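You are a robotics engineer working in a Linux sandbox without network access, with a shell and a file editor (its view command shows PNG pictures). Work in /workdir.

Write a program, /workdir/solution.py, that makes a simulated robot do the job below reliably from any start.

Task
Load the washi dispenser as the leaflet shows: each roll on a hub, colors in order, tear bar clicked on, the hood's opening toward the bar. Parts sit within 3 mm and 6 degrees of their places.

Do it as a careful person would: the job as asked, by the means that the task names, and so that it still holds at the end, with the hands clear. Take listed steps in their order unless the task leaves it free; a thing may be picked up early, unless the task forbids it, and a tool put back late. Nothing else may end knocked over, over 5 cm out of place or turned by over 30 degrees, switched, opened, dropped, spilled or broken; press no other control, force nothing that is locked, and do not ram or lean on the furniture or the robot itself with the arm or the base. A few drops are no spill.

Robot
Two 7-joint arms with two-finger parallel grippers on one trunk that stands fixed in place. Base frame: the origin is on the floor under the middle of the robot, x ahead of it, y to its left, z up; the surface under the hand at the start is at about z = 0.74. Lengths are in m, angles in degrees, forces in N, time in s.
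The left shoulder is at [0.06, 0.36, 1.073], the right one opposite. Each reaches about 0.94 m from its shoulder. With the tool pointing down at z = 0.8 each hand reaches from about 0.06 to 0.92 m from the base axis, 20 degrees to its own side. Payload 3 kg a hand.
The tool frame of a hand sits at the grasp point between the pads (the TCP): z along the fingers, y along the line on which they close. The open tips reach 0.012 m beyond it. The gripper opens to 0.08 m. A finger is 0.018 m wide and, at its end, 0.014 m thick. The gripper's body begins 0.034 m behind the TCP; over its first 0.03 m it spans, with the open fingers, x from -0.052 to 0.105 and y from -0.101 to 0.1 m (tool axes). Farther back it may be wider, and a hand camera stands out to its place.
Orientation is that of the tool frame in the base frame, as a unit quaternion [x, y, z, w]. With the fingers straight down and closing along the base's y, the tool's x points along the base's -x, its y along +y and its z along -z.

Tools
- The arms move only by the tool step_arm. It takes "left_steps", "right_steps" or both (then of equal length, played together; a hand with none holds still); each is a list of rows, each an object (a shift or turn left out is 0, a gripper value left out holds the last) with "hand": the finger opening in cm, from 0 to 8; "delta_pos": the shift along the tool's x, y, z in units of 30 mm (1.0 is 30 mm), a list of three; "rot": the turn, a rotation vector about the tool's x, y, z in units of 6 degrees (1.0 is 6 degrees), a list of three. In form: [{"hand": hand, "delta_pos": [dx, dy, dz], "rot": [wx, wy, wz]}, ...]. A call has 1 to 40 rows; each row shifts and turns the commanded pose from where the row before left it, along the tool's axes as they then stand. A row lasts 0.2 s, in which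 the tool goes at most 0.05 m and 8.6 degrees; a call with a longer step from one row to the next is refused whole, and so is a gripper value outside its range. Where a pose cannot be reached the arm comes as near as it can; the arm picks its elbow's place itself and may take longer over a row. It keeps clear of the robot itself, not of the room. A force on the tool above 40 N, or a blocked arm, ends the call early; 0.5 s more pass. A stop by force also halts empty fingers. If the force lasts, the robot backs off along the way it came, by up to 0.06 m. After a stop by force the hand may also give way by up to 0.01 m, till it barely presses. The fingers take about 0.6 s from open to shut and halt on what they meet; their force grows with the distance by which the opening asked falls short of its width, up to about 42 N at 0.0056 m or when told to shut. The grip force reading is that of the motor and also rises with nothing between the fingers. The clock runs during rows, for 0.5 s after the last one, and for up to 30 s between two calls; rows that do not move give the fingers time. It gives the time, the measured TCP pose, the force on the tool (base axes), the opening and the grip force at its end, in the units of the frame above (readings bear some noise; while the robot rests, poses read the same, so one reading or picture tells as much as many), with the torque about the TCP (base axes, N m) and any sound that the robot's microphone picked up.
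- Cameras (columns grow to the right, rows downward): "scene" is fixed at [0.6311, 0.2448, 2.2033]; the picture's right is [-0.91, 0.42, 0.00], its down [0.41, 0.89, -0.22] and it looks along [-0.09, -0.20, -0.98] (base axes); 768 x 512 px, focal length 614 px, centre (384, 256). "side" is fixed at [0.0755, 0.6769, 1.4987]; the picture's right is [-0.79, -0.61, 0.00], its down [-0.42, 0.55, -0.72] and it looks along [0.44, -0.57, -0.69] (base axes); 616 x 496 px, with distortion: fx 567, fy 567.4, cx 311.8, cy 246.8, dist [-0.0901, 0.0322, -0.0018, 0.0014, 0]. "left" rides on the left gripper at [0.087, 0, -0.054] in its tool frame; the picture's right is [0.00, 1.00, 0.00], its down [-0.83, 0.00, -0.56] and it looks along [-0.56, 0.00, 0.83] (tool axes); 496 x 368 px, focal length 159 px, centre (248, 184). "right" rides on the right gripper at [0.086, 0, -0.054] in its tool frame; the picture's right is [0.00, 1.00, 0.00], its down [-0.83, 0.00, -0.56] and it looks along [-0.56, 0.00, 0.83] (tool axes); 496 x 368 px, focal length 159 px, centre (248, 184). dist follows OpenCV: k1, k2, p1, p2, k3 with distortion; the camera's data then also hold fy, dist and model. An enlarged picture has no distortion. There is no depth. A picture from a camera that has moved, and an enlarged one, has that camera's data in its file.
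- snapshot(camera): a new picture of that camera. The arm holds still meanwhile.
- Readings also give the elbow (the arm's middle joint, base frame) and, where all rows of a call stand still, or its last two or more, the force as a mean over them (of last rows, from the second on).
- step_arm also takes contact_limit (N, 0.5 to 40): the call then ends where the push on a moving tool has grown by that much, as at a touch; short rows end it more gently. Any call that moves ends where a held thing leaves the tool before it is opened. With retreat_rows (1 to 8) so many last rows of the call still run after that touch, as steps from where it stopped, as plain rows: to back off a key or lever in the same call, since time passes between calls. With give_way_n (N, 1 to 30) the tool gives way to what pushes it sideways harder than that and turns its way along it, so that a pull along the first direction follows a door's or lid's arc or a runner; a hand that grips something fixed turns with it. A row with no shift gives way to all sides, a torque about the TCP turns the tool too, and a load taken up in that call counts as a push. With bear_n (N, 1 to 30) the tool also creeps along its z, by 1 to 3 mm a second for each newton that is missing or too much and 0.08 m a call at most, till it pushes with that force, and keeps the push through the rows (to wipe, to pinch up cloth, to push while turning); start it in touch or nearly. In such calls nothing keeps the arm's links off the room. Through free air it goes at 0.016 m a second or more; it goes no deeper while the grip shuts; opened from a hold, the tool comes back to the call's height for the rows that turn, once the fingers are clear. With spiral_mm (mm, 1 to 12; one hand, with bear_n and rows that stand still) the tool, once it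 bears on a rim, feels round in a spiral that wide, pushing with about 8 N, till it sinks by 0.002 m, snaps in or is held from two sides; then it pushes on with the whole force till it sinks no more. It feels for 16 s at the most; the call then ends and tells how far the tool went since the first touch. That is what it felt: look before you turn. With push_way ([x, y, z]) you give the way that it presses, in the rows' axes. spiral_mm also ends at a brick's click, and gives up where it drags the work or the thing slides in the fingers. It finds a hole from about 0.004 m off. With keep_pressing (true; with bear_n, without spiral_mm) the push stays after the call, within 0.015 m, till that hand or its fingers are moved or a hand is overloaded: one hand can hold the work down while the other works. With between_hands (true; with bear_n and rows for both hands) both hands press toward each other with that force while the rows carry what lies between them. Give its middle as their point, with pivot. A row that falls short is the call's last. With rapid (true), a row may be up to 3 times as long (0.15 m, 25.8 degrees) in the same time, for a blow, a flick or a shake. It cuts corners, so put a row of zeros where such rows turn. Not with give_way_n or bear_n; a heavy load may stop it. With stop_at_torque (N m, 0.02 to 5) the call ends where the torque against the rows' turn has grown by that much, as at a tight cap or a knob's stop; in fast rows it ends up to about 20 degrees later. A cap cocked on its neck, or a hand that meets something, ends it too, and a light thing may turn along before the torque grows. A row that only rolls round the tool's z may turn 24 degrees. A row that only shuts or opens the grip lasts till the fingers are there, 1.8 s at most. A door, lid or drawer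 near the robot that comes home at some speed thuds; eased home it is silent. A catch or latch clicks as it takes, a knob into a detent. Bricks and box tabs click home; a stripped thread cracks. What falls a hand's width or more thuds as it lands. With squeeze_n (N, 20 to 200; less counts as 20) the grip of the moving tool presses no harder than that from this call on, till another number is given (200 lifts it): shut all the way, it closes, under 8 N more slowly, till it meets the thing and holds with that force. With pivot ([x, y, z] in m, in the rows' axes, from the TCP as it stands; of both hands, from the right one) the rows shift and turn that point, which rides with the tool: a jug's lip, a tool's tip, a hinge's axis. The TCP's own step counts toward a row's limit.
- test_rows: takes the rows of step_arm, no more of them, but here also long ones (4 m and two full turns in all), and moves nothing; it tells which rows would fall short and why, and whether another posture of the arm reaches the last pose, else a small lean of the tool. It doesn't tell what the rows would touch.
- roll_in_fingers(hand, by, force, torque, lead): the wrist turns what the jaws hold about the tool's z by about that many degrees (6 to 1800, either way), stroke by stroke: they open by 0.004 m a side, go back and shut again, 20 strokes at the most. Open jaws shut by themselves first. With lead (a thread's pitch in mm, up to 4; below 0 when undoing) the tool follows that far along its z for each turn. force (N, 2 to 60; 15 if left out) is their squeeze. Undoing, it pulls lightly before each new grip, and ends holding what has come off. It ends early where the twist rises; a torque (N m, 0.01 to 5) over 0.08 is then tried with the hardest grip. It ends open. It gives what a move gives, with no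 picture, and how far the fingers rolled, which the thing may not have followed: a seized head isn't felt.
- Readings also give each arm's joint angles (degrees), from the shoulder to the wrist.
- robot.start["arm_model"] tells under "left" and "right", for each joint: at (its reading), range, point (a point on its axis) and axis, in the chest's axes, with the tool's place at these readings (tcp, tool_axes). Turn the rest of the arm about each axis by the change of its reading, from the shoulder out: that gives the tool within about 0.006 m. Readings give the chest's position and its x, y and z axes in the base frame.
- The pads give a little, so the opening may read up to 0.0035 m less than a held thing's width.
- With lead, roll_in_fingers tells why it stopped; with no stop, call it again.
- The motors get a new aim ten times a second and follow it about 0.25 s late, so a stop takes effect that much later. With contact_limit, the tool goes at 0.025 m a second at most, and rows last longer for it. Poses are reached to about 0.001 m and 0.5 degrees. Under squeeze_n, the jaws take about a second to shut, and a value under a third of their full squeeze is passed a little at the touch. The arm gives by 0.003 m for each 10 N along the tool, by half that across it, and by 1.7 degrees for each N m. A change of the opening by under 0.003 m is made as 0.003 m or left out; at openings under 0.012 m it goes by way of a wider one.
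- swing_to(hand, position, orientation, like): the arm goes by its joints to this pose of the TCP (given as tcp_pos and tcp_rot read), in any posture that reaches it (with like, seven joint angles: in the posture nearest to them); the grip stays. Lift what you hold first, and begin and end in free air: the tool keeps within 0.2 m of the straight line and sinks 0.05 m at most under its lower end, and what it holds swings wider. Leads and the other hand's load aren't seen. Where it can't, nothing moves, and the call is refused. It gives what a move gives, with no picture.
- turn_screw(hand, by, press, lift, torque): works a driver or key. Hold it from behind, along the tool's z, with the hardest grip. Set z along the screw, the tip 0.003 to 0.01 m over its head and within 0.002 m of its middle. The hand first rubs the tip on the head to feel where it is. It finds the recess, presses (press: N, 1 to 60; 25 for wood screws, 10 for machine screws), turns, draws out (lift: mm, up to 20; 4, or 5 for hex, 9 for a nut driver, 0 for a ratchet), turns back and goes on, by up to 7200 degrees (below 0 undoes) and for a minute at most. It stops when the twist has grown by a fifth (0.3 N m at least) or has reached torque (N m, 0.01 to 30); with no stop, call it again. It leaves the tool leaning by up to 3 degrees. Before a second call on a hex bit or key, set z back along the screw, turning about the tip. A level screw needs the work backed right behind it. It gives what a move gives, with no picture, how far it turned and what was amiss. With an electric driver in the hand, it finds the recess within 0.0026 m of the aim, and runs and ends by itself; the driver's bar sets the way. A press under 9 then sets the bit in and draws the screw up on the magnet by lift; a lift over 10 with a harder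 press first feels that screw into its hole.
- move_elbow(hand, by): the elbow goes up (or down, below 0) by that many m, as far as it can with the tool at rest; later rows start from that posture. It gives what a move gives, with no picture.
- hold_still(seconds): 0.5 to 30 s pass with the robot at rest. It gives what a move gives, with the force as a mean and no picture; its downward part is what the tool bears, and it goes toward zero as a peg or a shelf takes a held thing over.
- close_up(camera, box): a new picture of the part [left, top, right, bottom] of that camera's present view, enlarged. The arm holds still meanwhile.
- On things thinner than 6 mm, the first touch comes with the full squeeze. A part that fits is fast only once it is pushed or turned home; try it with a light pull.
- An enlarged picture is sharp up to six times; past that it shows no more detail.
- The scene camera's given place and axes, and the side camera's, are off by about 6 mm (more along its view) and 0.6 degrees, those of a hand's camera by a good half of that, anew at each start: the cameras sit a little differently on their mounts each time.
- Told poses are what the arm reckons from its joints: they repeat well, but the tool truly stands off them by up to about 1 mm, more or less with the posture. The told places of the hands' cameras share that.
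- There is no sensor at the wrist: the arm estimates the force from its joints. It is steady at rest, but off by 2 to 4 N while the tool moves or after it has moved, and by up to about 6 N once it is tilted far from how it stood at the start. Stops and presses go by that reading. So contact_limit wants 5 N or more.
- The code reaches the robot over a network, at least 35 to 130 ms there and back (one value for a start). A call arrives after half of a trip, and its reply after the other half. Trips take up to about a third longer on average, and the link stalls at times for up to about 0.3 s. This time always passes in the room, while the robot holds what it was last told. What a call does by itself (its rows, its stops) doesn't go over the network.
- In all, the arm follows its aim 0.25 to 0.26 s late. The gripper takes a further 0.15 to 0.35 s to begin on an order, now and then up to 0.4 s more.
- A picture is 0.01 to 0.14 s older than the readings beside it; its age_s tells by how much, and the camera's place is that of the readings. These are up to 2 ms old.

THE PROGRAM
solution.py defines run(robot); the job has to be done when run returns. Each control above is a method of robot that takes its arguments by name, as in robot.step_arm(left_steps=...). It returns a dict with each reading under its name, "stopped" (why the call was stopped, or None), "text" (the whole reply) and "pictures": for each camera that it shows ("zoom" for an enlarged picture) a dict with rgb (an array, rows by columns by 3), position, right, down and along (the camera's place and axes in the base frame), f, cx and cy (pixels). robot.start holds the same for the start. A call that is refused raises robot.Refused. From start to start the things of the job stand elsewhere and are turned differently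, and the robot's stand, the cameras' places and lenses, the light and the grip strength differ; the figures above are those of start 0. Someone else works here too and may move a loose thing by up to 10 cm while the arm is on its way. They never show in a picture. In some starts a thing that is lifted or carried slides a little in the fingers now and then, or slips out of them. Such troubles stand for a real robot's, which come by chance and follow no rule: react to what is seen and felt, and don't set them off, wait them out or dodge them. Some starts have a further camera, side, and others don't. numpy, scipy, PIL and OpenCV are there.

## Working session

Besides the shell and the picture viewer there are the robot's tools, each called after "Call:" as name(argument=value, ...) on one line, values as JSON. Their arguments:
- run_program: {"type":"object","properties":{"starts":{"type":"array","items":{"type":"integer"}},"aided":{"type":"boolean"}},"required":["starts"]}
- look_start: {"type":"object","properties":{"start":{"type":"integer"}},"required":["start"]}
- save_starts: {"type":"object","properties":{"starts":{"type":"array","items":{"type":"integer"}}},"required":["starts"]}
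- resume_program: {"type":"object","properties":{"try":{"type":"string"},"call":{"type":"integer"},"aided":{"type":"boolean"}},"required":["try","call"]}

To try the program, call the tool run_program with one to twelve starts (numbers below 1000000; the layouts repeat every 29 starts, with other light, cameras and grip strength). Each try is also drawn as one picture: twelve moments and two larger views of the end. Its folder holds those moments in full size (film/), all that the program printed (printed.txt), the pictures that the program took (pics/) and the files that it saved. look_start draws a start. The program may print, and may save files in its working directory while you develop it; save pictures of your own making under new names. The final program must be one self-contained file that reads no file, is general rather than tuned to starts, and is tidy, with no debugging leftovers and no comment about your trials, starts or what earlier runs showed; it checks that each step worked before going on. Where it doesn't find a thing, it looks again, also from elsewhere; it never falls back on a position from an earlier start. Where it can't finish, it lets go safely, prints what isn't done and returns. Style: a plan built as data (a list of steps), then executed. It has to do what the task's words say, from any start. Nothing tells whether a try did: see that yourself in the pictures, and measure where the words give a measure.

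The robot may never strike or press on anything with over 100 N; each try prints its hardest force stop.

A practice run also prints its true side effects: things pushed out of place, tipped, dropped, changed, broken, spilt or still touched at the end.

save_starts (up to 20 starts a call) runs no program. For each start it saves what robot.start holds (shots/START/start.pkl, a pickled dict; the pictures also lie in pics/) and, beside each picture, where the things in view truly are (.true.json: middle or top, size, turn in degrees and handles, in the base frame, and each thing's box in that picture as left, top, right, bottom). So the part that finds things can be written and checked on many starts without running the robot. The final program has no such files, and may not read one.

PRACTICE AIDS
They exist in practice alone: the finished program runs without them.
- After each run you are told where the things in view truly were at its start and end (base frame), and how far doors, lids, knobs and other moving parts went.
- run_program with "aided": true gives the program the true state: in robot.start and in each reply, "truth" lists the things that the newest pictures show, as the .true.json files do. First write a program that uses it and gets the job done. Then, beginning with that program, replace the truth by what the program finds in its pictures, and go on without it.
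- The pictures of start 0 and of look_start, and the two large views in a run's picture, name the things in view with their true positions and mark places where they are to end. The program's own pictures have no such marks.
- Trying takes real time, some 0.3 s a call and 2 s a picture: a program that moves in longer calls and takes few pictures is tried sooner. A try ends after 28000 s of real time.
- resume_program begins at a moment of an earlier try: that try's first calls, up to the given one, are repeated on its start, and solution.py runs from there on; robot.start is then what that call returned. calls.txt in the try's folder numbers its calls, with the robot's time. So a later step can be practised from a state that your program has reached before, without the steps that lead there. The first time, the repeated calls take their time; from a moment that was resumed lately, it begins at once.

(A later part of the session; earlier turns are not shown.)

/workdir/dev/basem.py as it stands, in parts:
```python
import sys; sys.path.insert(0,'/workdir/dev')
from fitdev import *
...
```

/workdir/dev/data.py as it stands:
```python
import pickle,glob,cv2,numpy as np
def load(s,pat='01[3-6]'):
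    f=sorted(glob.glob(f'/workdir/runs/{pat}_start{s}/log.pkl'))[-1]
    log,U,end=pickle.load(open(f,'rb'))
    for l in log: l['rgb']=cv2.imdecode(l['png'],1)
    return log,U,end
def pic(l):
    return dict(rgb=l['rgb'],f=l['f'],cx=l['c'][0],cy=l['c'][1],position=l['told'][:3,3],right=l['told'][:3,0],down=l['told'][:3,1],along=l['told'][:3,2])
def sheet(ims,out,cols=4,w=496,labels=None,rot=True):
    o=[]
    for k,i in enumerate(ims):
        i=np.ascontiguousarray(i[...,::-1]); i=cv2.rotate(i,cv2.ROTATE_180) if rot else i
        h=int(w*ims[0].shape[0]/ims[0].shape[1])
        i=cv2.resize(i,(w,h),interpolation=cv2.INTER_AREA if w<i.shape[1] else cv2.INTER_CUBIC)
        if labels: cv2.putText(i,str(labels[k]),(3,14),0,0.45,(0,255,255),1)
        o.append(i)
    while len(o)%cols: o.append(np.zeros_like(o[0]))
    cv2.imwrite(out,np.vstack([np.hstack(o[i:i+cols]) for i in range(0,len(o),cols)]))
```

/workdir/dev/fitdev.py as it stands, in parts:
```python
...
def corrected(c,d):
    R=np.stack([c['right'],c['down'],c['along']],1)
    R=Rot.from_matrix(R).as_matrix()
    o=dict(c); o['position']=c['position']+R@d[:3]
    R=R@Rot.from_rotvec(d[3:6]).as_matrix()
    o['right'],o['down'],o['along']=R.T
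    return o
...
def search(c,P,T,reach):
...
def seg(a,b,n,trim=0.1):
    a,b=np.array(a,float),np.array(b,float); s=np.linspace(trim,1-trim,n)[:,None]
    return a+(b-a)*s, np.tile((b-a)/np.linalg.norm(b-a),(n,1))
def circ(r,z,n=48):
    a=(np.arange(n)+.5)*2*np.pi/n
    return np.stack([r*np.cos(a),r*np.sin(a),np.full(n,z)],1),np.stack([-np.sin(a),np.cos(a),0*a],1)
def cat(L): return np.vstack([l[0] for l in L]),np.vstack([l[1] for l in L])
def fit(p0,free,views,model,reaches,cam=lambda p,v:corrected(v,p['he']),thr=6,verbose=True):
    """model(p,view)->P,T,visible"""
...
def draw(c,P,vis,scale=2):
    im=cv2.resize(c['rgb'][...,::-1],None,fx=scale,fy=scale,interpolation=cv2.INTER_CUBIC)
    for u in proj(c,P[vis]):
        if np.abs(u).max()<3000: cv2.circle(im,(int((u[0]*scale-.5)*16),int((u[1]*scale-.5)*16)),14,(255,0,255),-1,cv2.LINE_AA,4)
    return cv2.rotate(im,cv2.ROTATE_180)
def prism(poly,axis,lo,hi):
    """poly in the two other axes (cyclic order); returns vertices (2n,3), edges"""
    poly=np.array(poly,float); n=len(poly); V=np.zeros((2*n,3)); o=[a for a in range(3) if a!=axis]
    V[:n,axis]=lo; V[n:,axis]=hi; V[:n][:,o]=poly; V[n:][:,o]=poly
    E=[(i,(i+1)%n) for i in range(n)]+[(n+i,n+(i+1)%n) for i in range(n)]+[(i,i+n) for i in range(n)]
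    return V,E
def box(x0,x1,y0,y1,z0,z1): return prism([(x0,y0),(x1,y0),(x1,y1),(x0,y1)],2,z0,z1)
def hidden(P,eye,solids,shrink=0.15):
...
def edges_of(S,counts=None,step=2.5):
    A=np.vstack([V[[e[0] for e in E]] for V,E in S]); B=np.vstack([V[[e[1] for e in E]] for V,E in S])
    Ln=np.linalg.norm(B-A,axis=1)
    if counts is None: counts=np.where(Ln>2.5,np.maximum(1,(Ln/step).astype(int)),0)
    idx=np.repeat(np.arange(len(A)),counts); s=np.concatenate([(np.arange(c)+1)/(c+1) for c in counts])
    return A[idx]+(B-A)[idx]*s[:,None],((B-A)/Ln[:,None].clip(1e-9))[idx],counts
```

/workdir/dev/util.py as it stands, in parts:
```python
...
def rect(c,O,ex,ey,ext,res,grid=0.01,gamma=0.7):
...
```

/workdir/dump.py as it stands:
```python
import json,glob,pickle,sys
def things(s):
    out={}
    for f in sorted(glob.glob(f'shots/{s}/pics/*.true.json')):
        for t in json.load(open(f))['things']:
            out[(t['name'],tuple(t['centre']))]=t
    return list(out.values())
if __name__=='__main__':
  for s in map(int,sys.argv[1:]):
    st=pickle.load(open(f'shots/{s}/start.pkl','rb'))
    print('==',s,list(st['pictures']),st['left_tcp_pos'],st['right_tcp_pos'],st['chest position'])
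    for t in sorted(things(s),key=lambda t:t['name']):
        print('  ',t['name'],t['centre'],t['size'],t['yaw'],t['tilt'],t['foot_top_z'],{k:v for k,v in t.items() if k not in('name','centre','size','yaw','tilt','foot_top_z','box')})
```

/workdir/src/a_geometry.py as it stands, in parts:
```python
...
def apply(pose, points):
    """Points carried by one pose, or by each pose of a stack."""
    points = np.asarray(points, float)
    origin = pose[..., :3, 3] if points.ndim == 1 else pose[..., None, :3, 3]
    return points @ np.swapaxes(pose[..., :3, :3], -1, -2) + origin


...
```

View /tmp/m2.png

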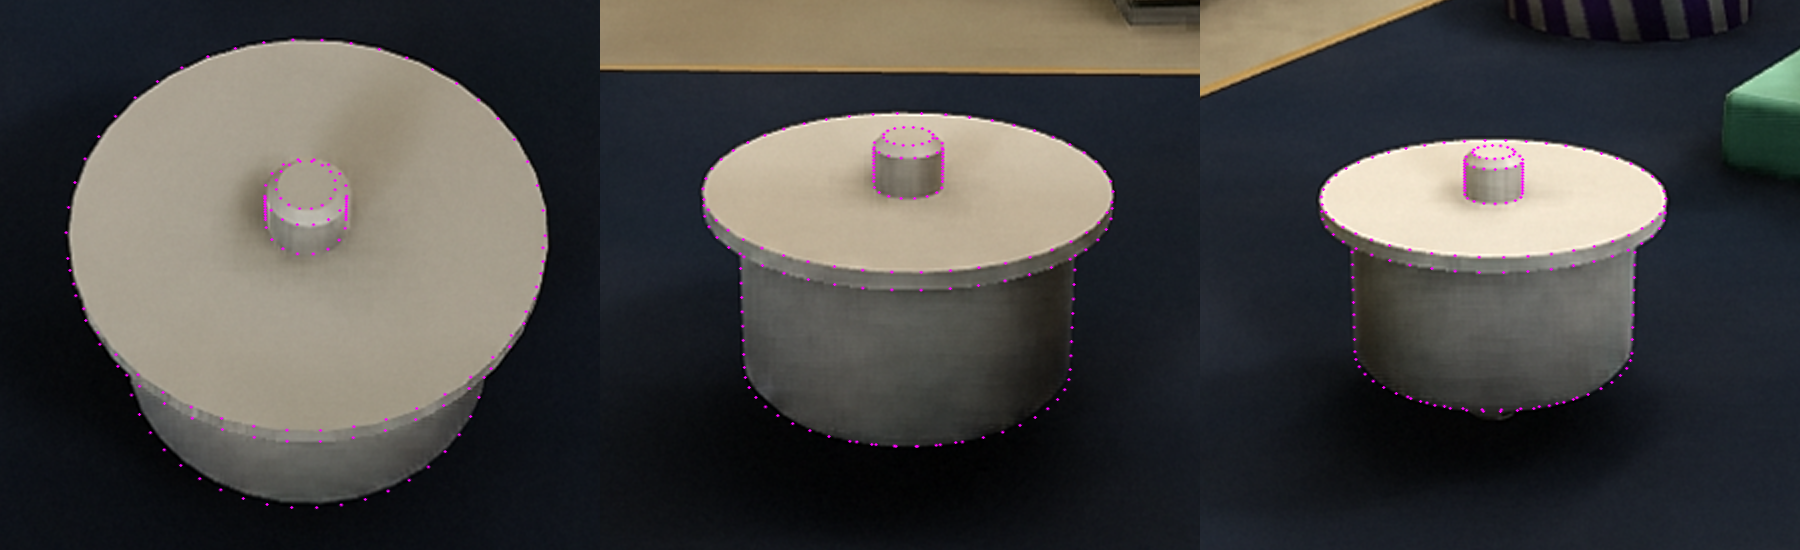

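```bash
cd /workdir; cat > /tmp/barfit.py <<'E'
import sys; sys.path.insert(0,'/workdir/dev')
from fitdev import *
log=pickle.load(open('runs/012_start4/log.pkl','rb'))
views=[l[4] for l in log if l[0][0]=='bar']
he=np.array([-1.35,2.94,3.47,-1.48,4.27,-4.53])/1000
cache={}
def model(p,c,vis):
    hx,hy,h,rx,ry,rz,px,pr=p['d']*1000
    S=[box(-hx,hx,-hy,hy,0,h),prism([(-ry,h),(ry,h),(0,rz)],0,-rx,rx)]
    P,T,cache['n']=edges_of(S,cache.get('n'),2.0)
    L=[(P,T)]
    for s in(-1,1):
        Pc,Tc=circ(pr,h,24); L.append((Pc+[s*px,0,0],Tc))
    P,T=cat(L); R=Rot.from_euler('z',p['yaw']).as_matrix(); eye=(c['position']-p['b'])@R*1000
    v=~hidden(P,eye,[s[0] for s in S],0.05) if vis else None
    return P/1000@R.T+p['b'],T@R.T,v
p=dict(he=he,b=[0.4702,0.1375,0.7495],yaw=np.pi/2,d=np.array([82,6,8,63,3,12.5,71,3.3])/1000)
p=fit(p,['b','yaw'],views,model,[14,8,4],thr=3)
p=fit(p,['b','yaw','d'],views,model,[8,6,4,3,2],thr=3)
print(p['b'],p['yaw'],'hx,hy,h,rx,ry,rz,px,pr',p['d']*1000)
ims=[]
for v in views:
    c=corrected(v,he); P,T,vis=model(p,c,True); ims.append(draw(c,P,vis,1.3))
top=np.hstack([ims[0],ims[4],ims[3]])
log4=[load(f'runs/004_start4/pics/{k}_zoom.png') for k in ('057','060','063','067','070')]
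views=[l[4] for l in log if l[0][0] in('hoodp',)][::2]+log4
def model2(p,c,vis):
    hx,hy,h,t,sx,sz,ax,ay,az=p['d']*1000
    S=[box(-hx,hx,-hy,hy,0,h),box(-ax,ax,-ay,ay,h,az)]
    P,T,cache['m']=edges_of(S,cache.get('m'),3.0)
    R=Rot.from_rotvec(p['r']).as_matrix(); eye=(c['position']-p['b'])@R*1000
    v=np.ones(len(P),bool)
    if vis: v=~hidden(P,eye,[s[0] for s in S],0.05)&~((P[:,2]<1)&(P[:,1]<-hy+1))
    L=[(P,T),seg([-sx,-hy,sz],[sx,-hy,sz],40),seg([-sx,-hy,0],[-sx,-hy,sz],12),seg([sx,-hy,0],[sx,-hy,sz],12)]
    P,T=cat(L); v=np.concatenate([v,np.ones(len(P)-len(v),bool)])
    return P/1000@R.T+p['b'],T@R.T,v
best=None
for ta in range(0,360,45):
    tilt=Rot.from_rotvec(np.radians(7)*np.array([np.cos(np.radians(ta)),np.sin(np.radians(ta)),0]))
    R=tilt*Rot.from_euler('z',-79,degrees=True)
    q=dict(he=he,b=np.array([0.678,0.312,0.784])-R.apply([0,0,0.0365]),r=R.as_rotvec(),d=np.array([90.5,30,61,2,82,40,20,6,73])/1000)
    q=fit(q,['b','r'],views,model2,[12,6,3],thr=2,verbose=False)
    sc=0
    for v in views:
        c=corrected(v,he); P,T,vis=model2(q,c,True); e,n,g=search(c,P,T,2); sc+=np.minimum(g[vis],8).mean()
    if best is None or sc>best[0]: best=(sc,q)
p=fit(best[1],['b','r','d'],views,model2,[8,6,4,3,2],thr=2)
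print(p['b'],np.degrees(p['r']),'hx,hy,h,t,sx,sz,ax,ay,az',p['d']*1000); pickle.dump(p,open('/tmp/hood.pkl','wb'))
ims=[]
for v in views:
    c=corrected(v,he); P,T,vis=model2(p,c,True); ims.append(draw(c,P,vis,1.3))
cv2.imwrite('/tmp/m2.png',np.vstack([top,np.hstack([ims[0],ims[-5],ims[-4]]),np.hstack(ims[-3:])]))
E
python3 /tmp/barfit.py | grep -v reach
```

```text
[0.4717 0.1381 0.7503] 1.571241313187201 hx,hy,h,rx,ry,rz,px,pr [81.7788  5.7783  8.645  66.3442  2.7715 11.5851 71.8842  2.92  ]
[0.6827 0.3106 0.7454] [  3.5279  -7.0486 -79.0336] hx,hy,h,t,sx,sz,ax,ay,az [89.7304 29.0392 61.6659  2.     79.4024 37.2578 20.7467  5.8654 75.3711]
```

View /tmp/m2.png

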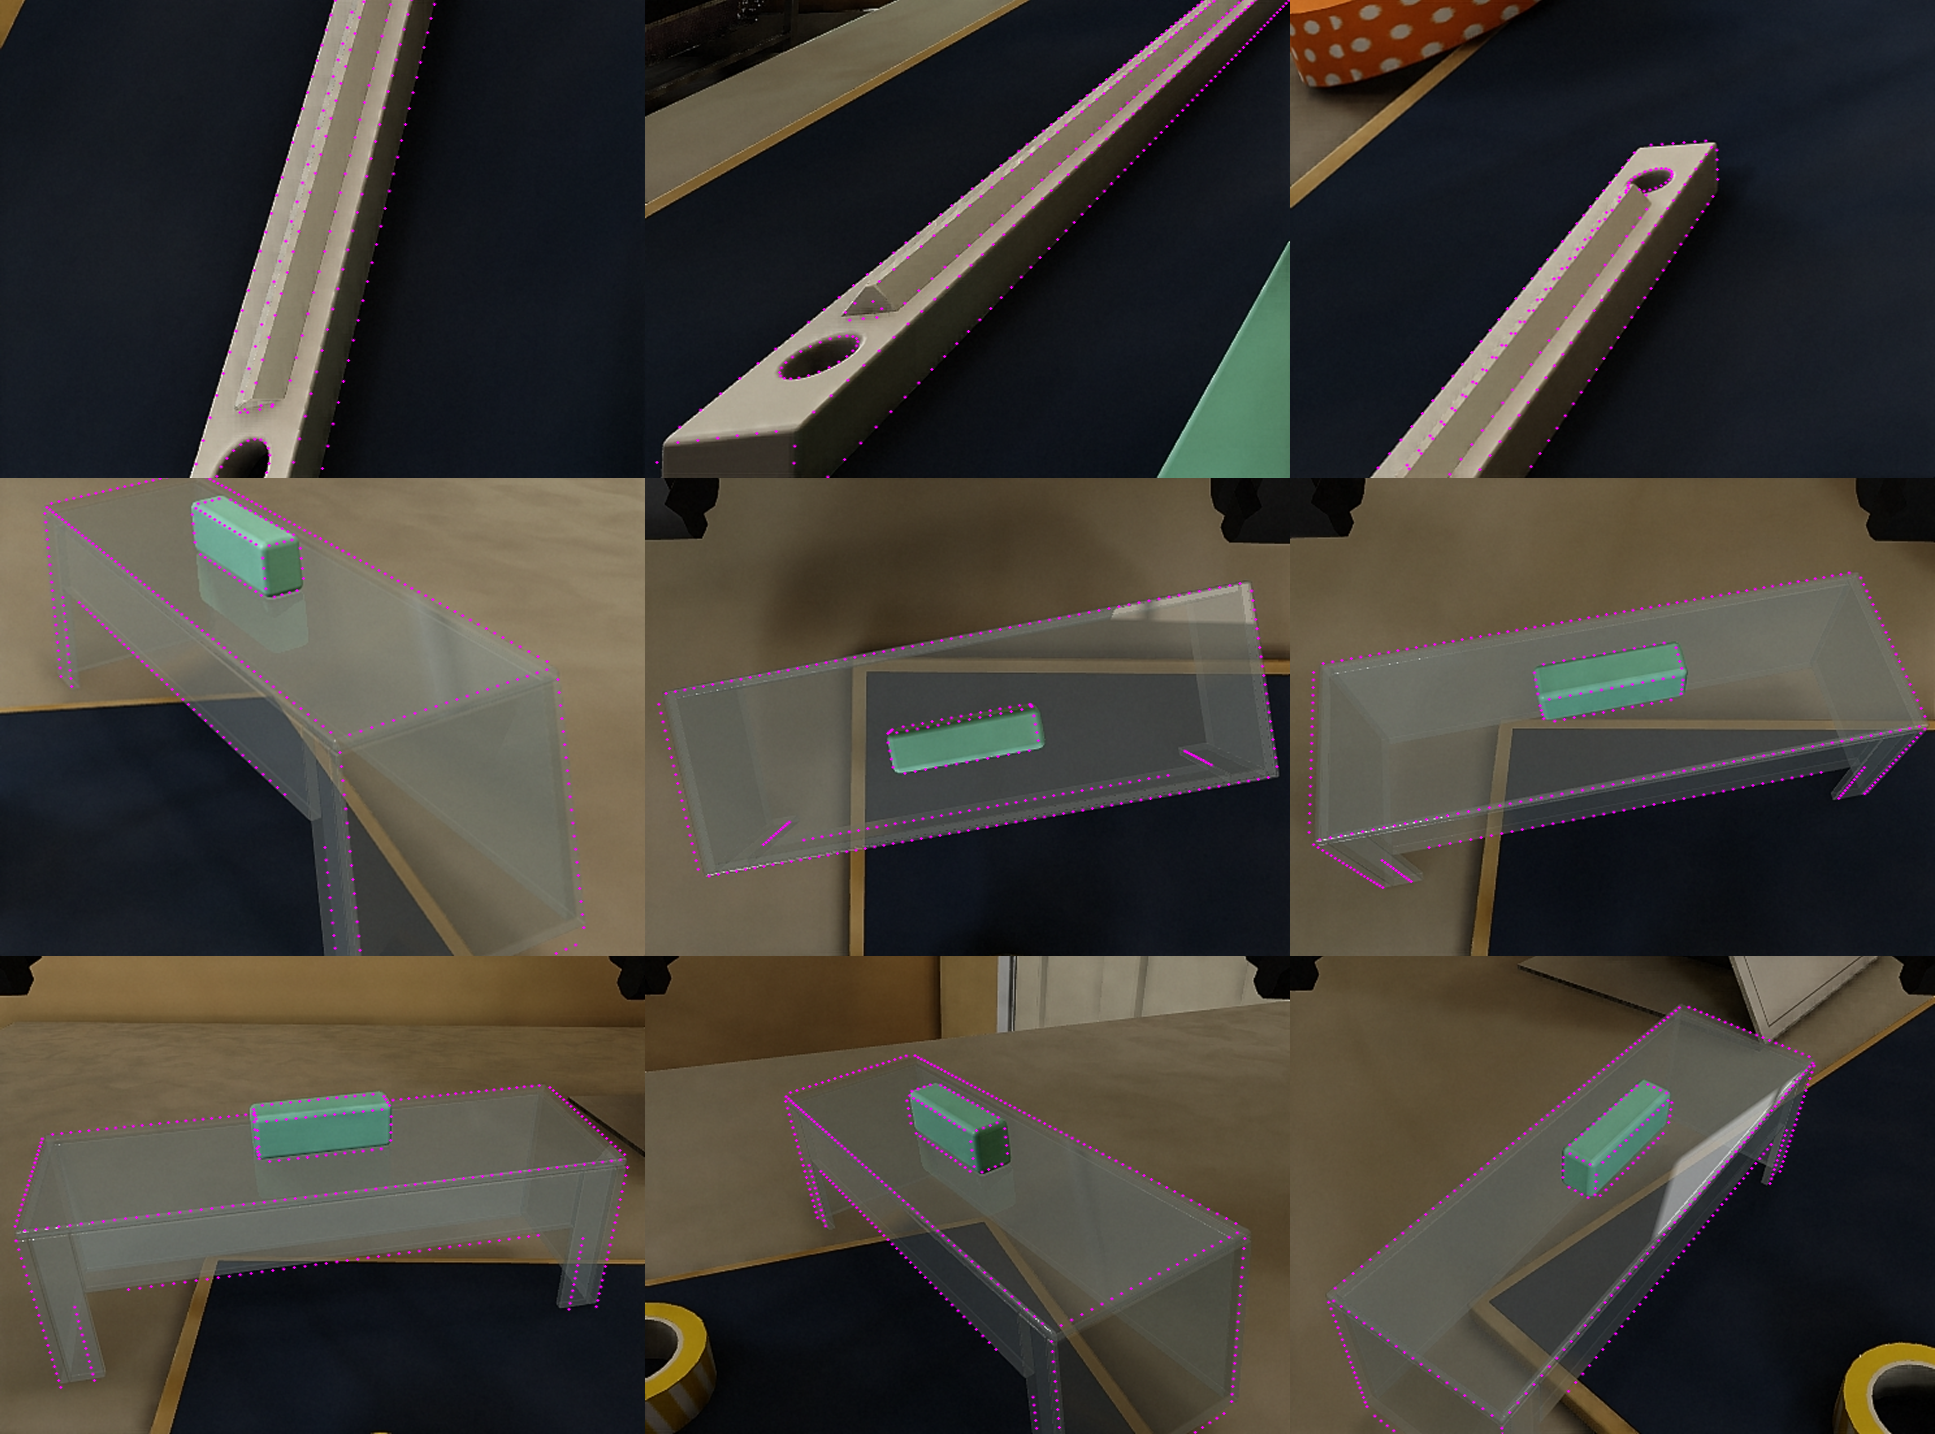

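```bash
cd /workdir; cat > /tmp/bl.py <<'E'
import sys; sys.path.insert(0,'/workdir/dev')
from fitdev import *
import data
he=np.array([-1.35,2.94,3.47,-1.48,4.27,-4.53])/1000
log,U,e=data.load(4)
L=[l for l in log if l['tag'][0]=='leaflet'][0]; c=corrected(data.pic(L),he)
v2=corrected(load('runs/003_start4/pics/008_zoom.png'),he)
def model(p,c,vis):
    hw,ln,lean=p['d']
    R=Rot.from_euler('z',p['yaw']).as_matrix(); up=np.array([0,np.sin(lean),np.cos(lean)]); X=np.array([1,0,0])
    P,T=cat([seg(-hw*X,hw*X,40),seg(-hw*X+up*ln,hw*X+up*ln,40),seg(-hw*X,-hw*X+up*ln,30),seg(hw*X,hw*X+up*ln,30)])
    return P@R.T+p['b'],T@R.T,np.ones(len(P),bool)
yaw=np.radians(-83)
p=dict(he=np.zeros(6),b=np.array([0.867,-0.073,0.742])-0.0965*np.array([-np.sin(yaw),np.cos(yaw),0]),yaw=yaw,d=[0.21,0.297,np.radians(28)])
p=fit(p,['b','yaw','d'],[c,v2],model,[20,12,6,3,2],verbose=False); print(p['b'],np.degrees(p['yaw']),p['d'],np.degrees(p['d'][2]))
R=Rot.from_euler('z',p['yaw']).as_matrix(); lean=p['d'][2]
a=rect(v2,p['b'],R[:,0],R@[0,np.sin(lean),np.cos(lean)],(-0.22,0.22,-0.01,0.31),0.00036,0.02,1)
log,U,e=data.load(12)
b=[u for u in U if 'board' in u['name']][0]
L=[l for l in log if l['tag'][0]=='station'][1]
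b2=rect(data.pic(L),np.array(b['centre'][:2]+[0.756]),np.array([0,-1,0]),np.array([1,0,0]),(0.1,0.4,-0.16,0.16),0.00045,0.02,1)
h=a.shape[0]; b2=np.vstack([b2,np.zeros((h-b2.shape[0],b2.shape[1],3),np.uint8)])
cv2.imwrite('/tmp/m2.png',np.hstack([a,b2]))
import dump
for s in range(29):
    T=dump.things(s); B=[t for t in T if 'board' in t['name']][0]
    print([(np.round(np.subtract(t['centre'],B['centre'])[:2],3).tolist(),t['yaw']) for t in T if 'leaf' in t['name']],end=' ')
E
PYTHONPATH=. python3 /tmp/bl.py
```

```text
Traceback (most recent call last):
  File "/tmp/bl.py", line 2, in <module>
    from fitdev import *
  File "/workdir/dev/fitdev.py", line 2, in <module>
    from util import *
  File "/workdir/dev/util.py", line 1, in <module>
    import json,cv2,numpy as np,glob,pickle
ModuleNotFoundError: No module named 'cv2'
```

View /tmp/m2.png

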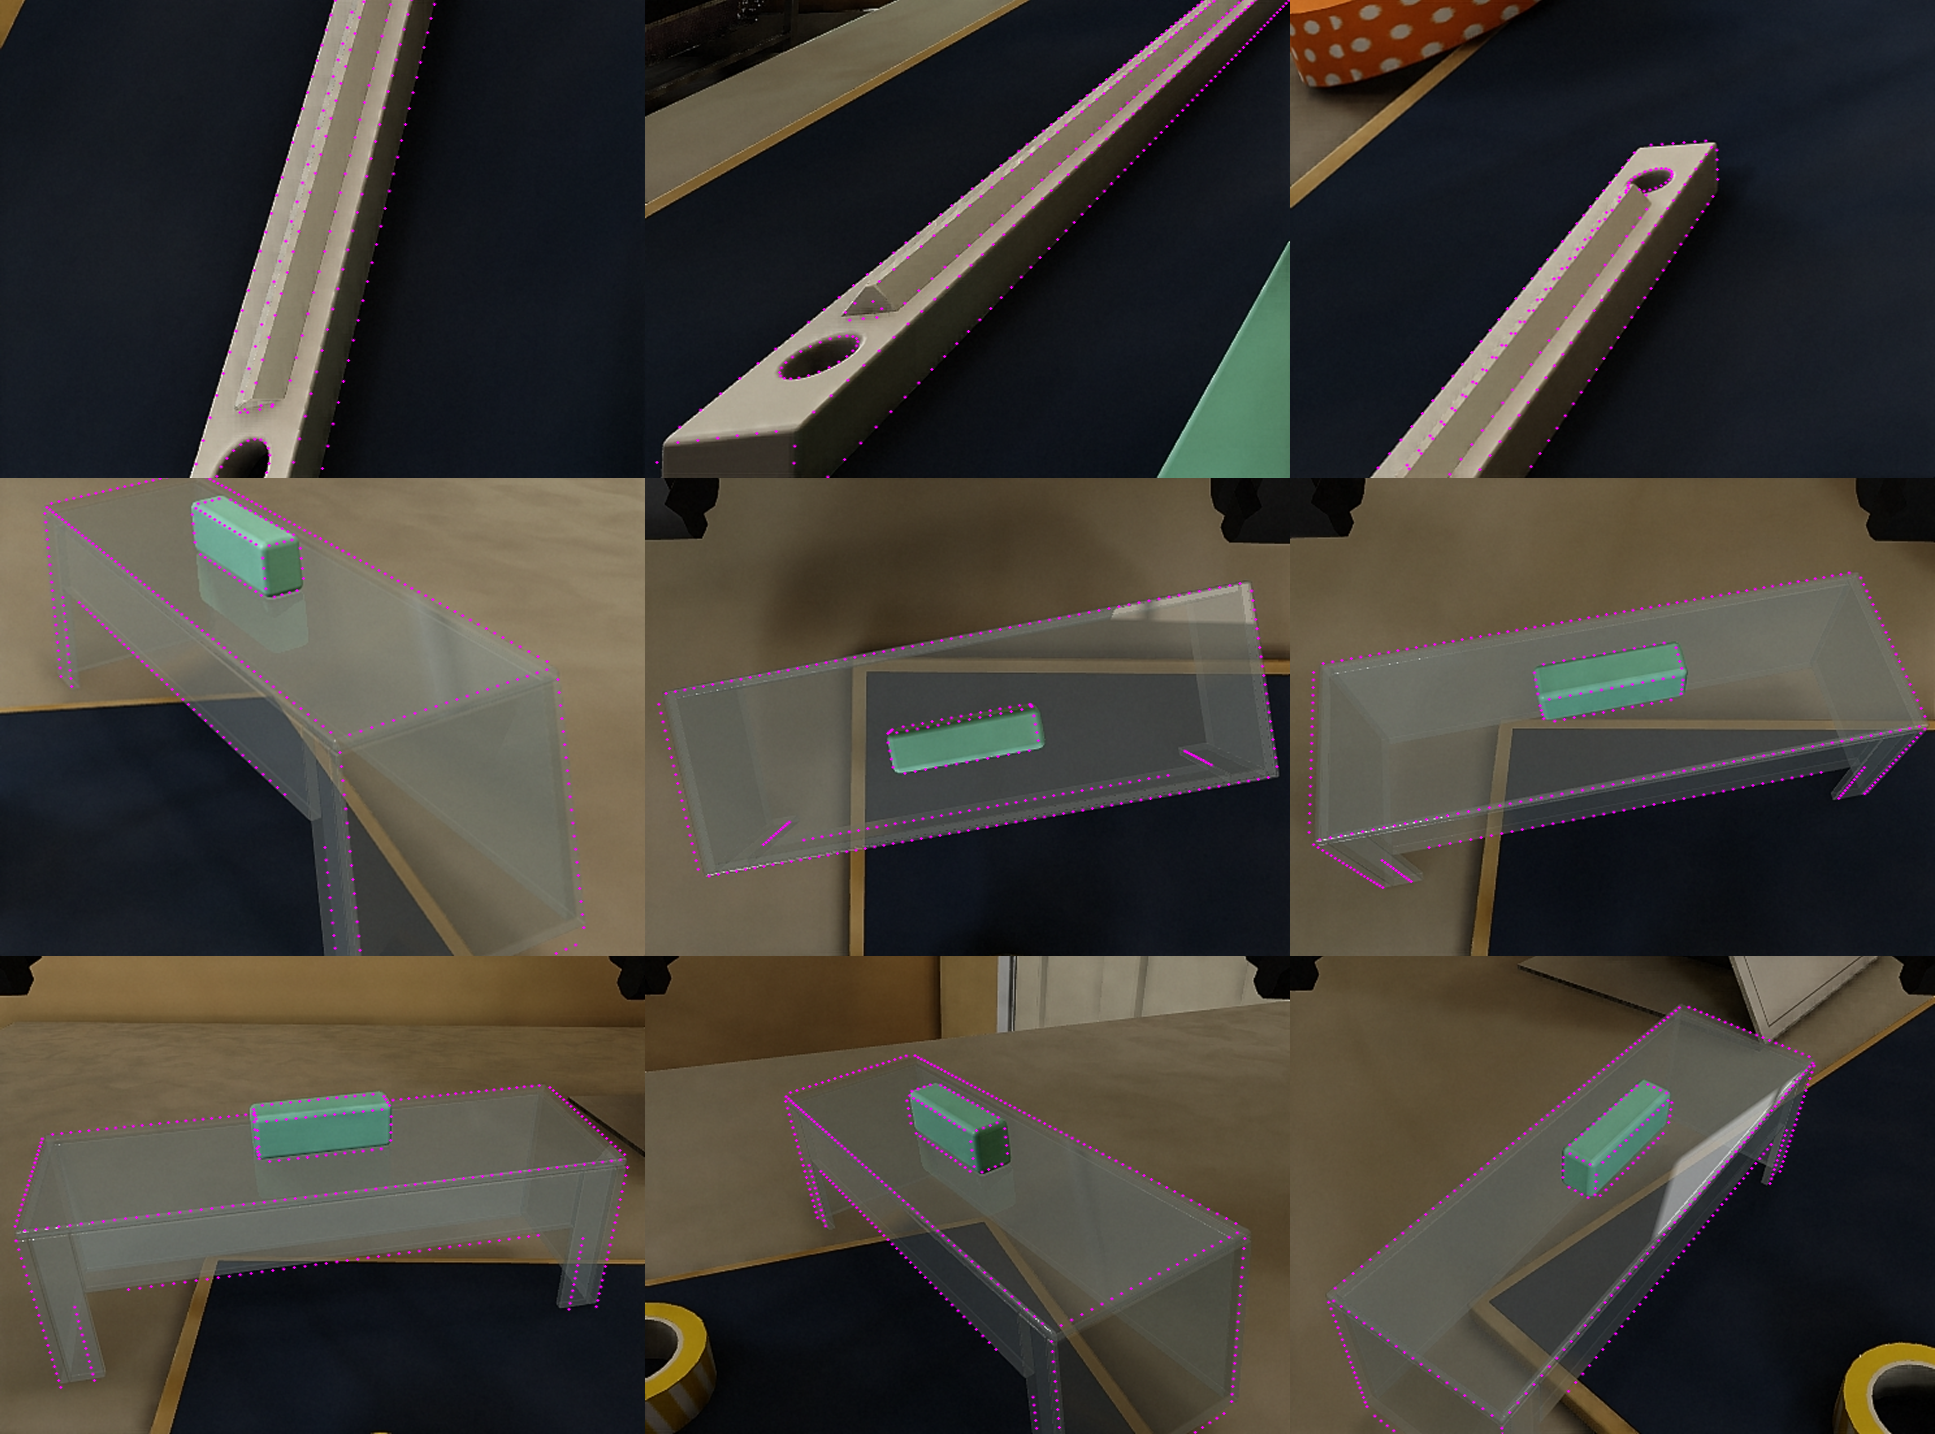

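```bash
cd /workdir; sed -i "1s|.*|import sys; sys.path[:0]=['/workdir/dev','/workdir']|" /tmp/bl.py; python3 /tmp/bl.py && cp /tmp/m2.png /tmp/m3.png
```

```text
[ 0.7711 -0.0854  0.7454] -82.99611766080736 [0.2088 0.2922 0.5201] 29.798516789567262
[([0.311, 0.001], -87.0)] [([0.309, -0.013], -88.0)] [] [([0.312, -0.014], -92.0)] [([0.311, -0.052], -83.0)] [([0.316, 0.015], -89.0)] [] [] [([0.286, 0.088], -93.0)] [([0.311, 0.006], -91.0)] [([0.296, 0.089], -84.0)] [([0.306, -0.025], -85.0)] [] [] [([0.293, -0.057], -87.0)] [([0.312, -0.084], -102.0)] [([0.286, -0.017], -91.0)] [] [] [] [] [([0.3, 0.0], -90.0)] [] [] [([0.301, -0.007], -91.0)] [] [([0.298, 0.074], -89.0)] [] [] 
```

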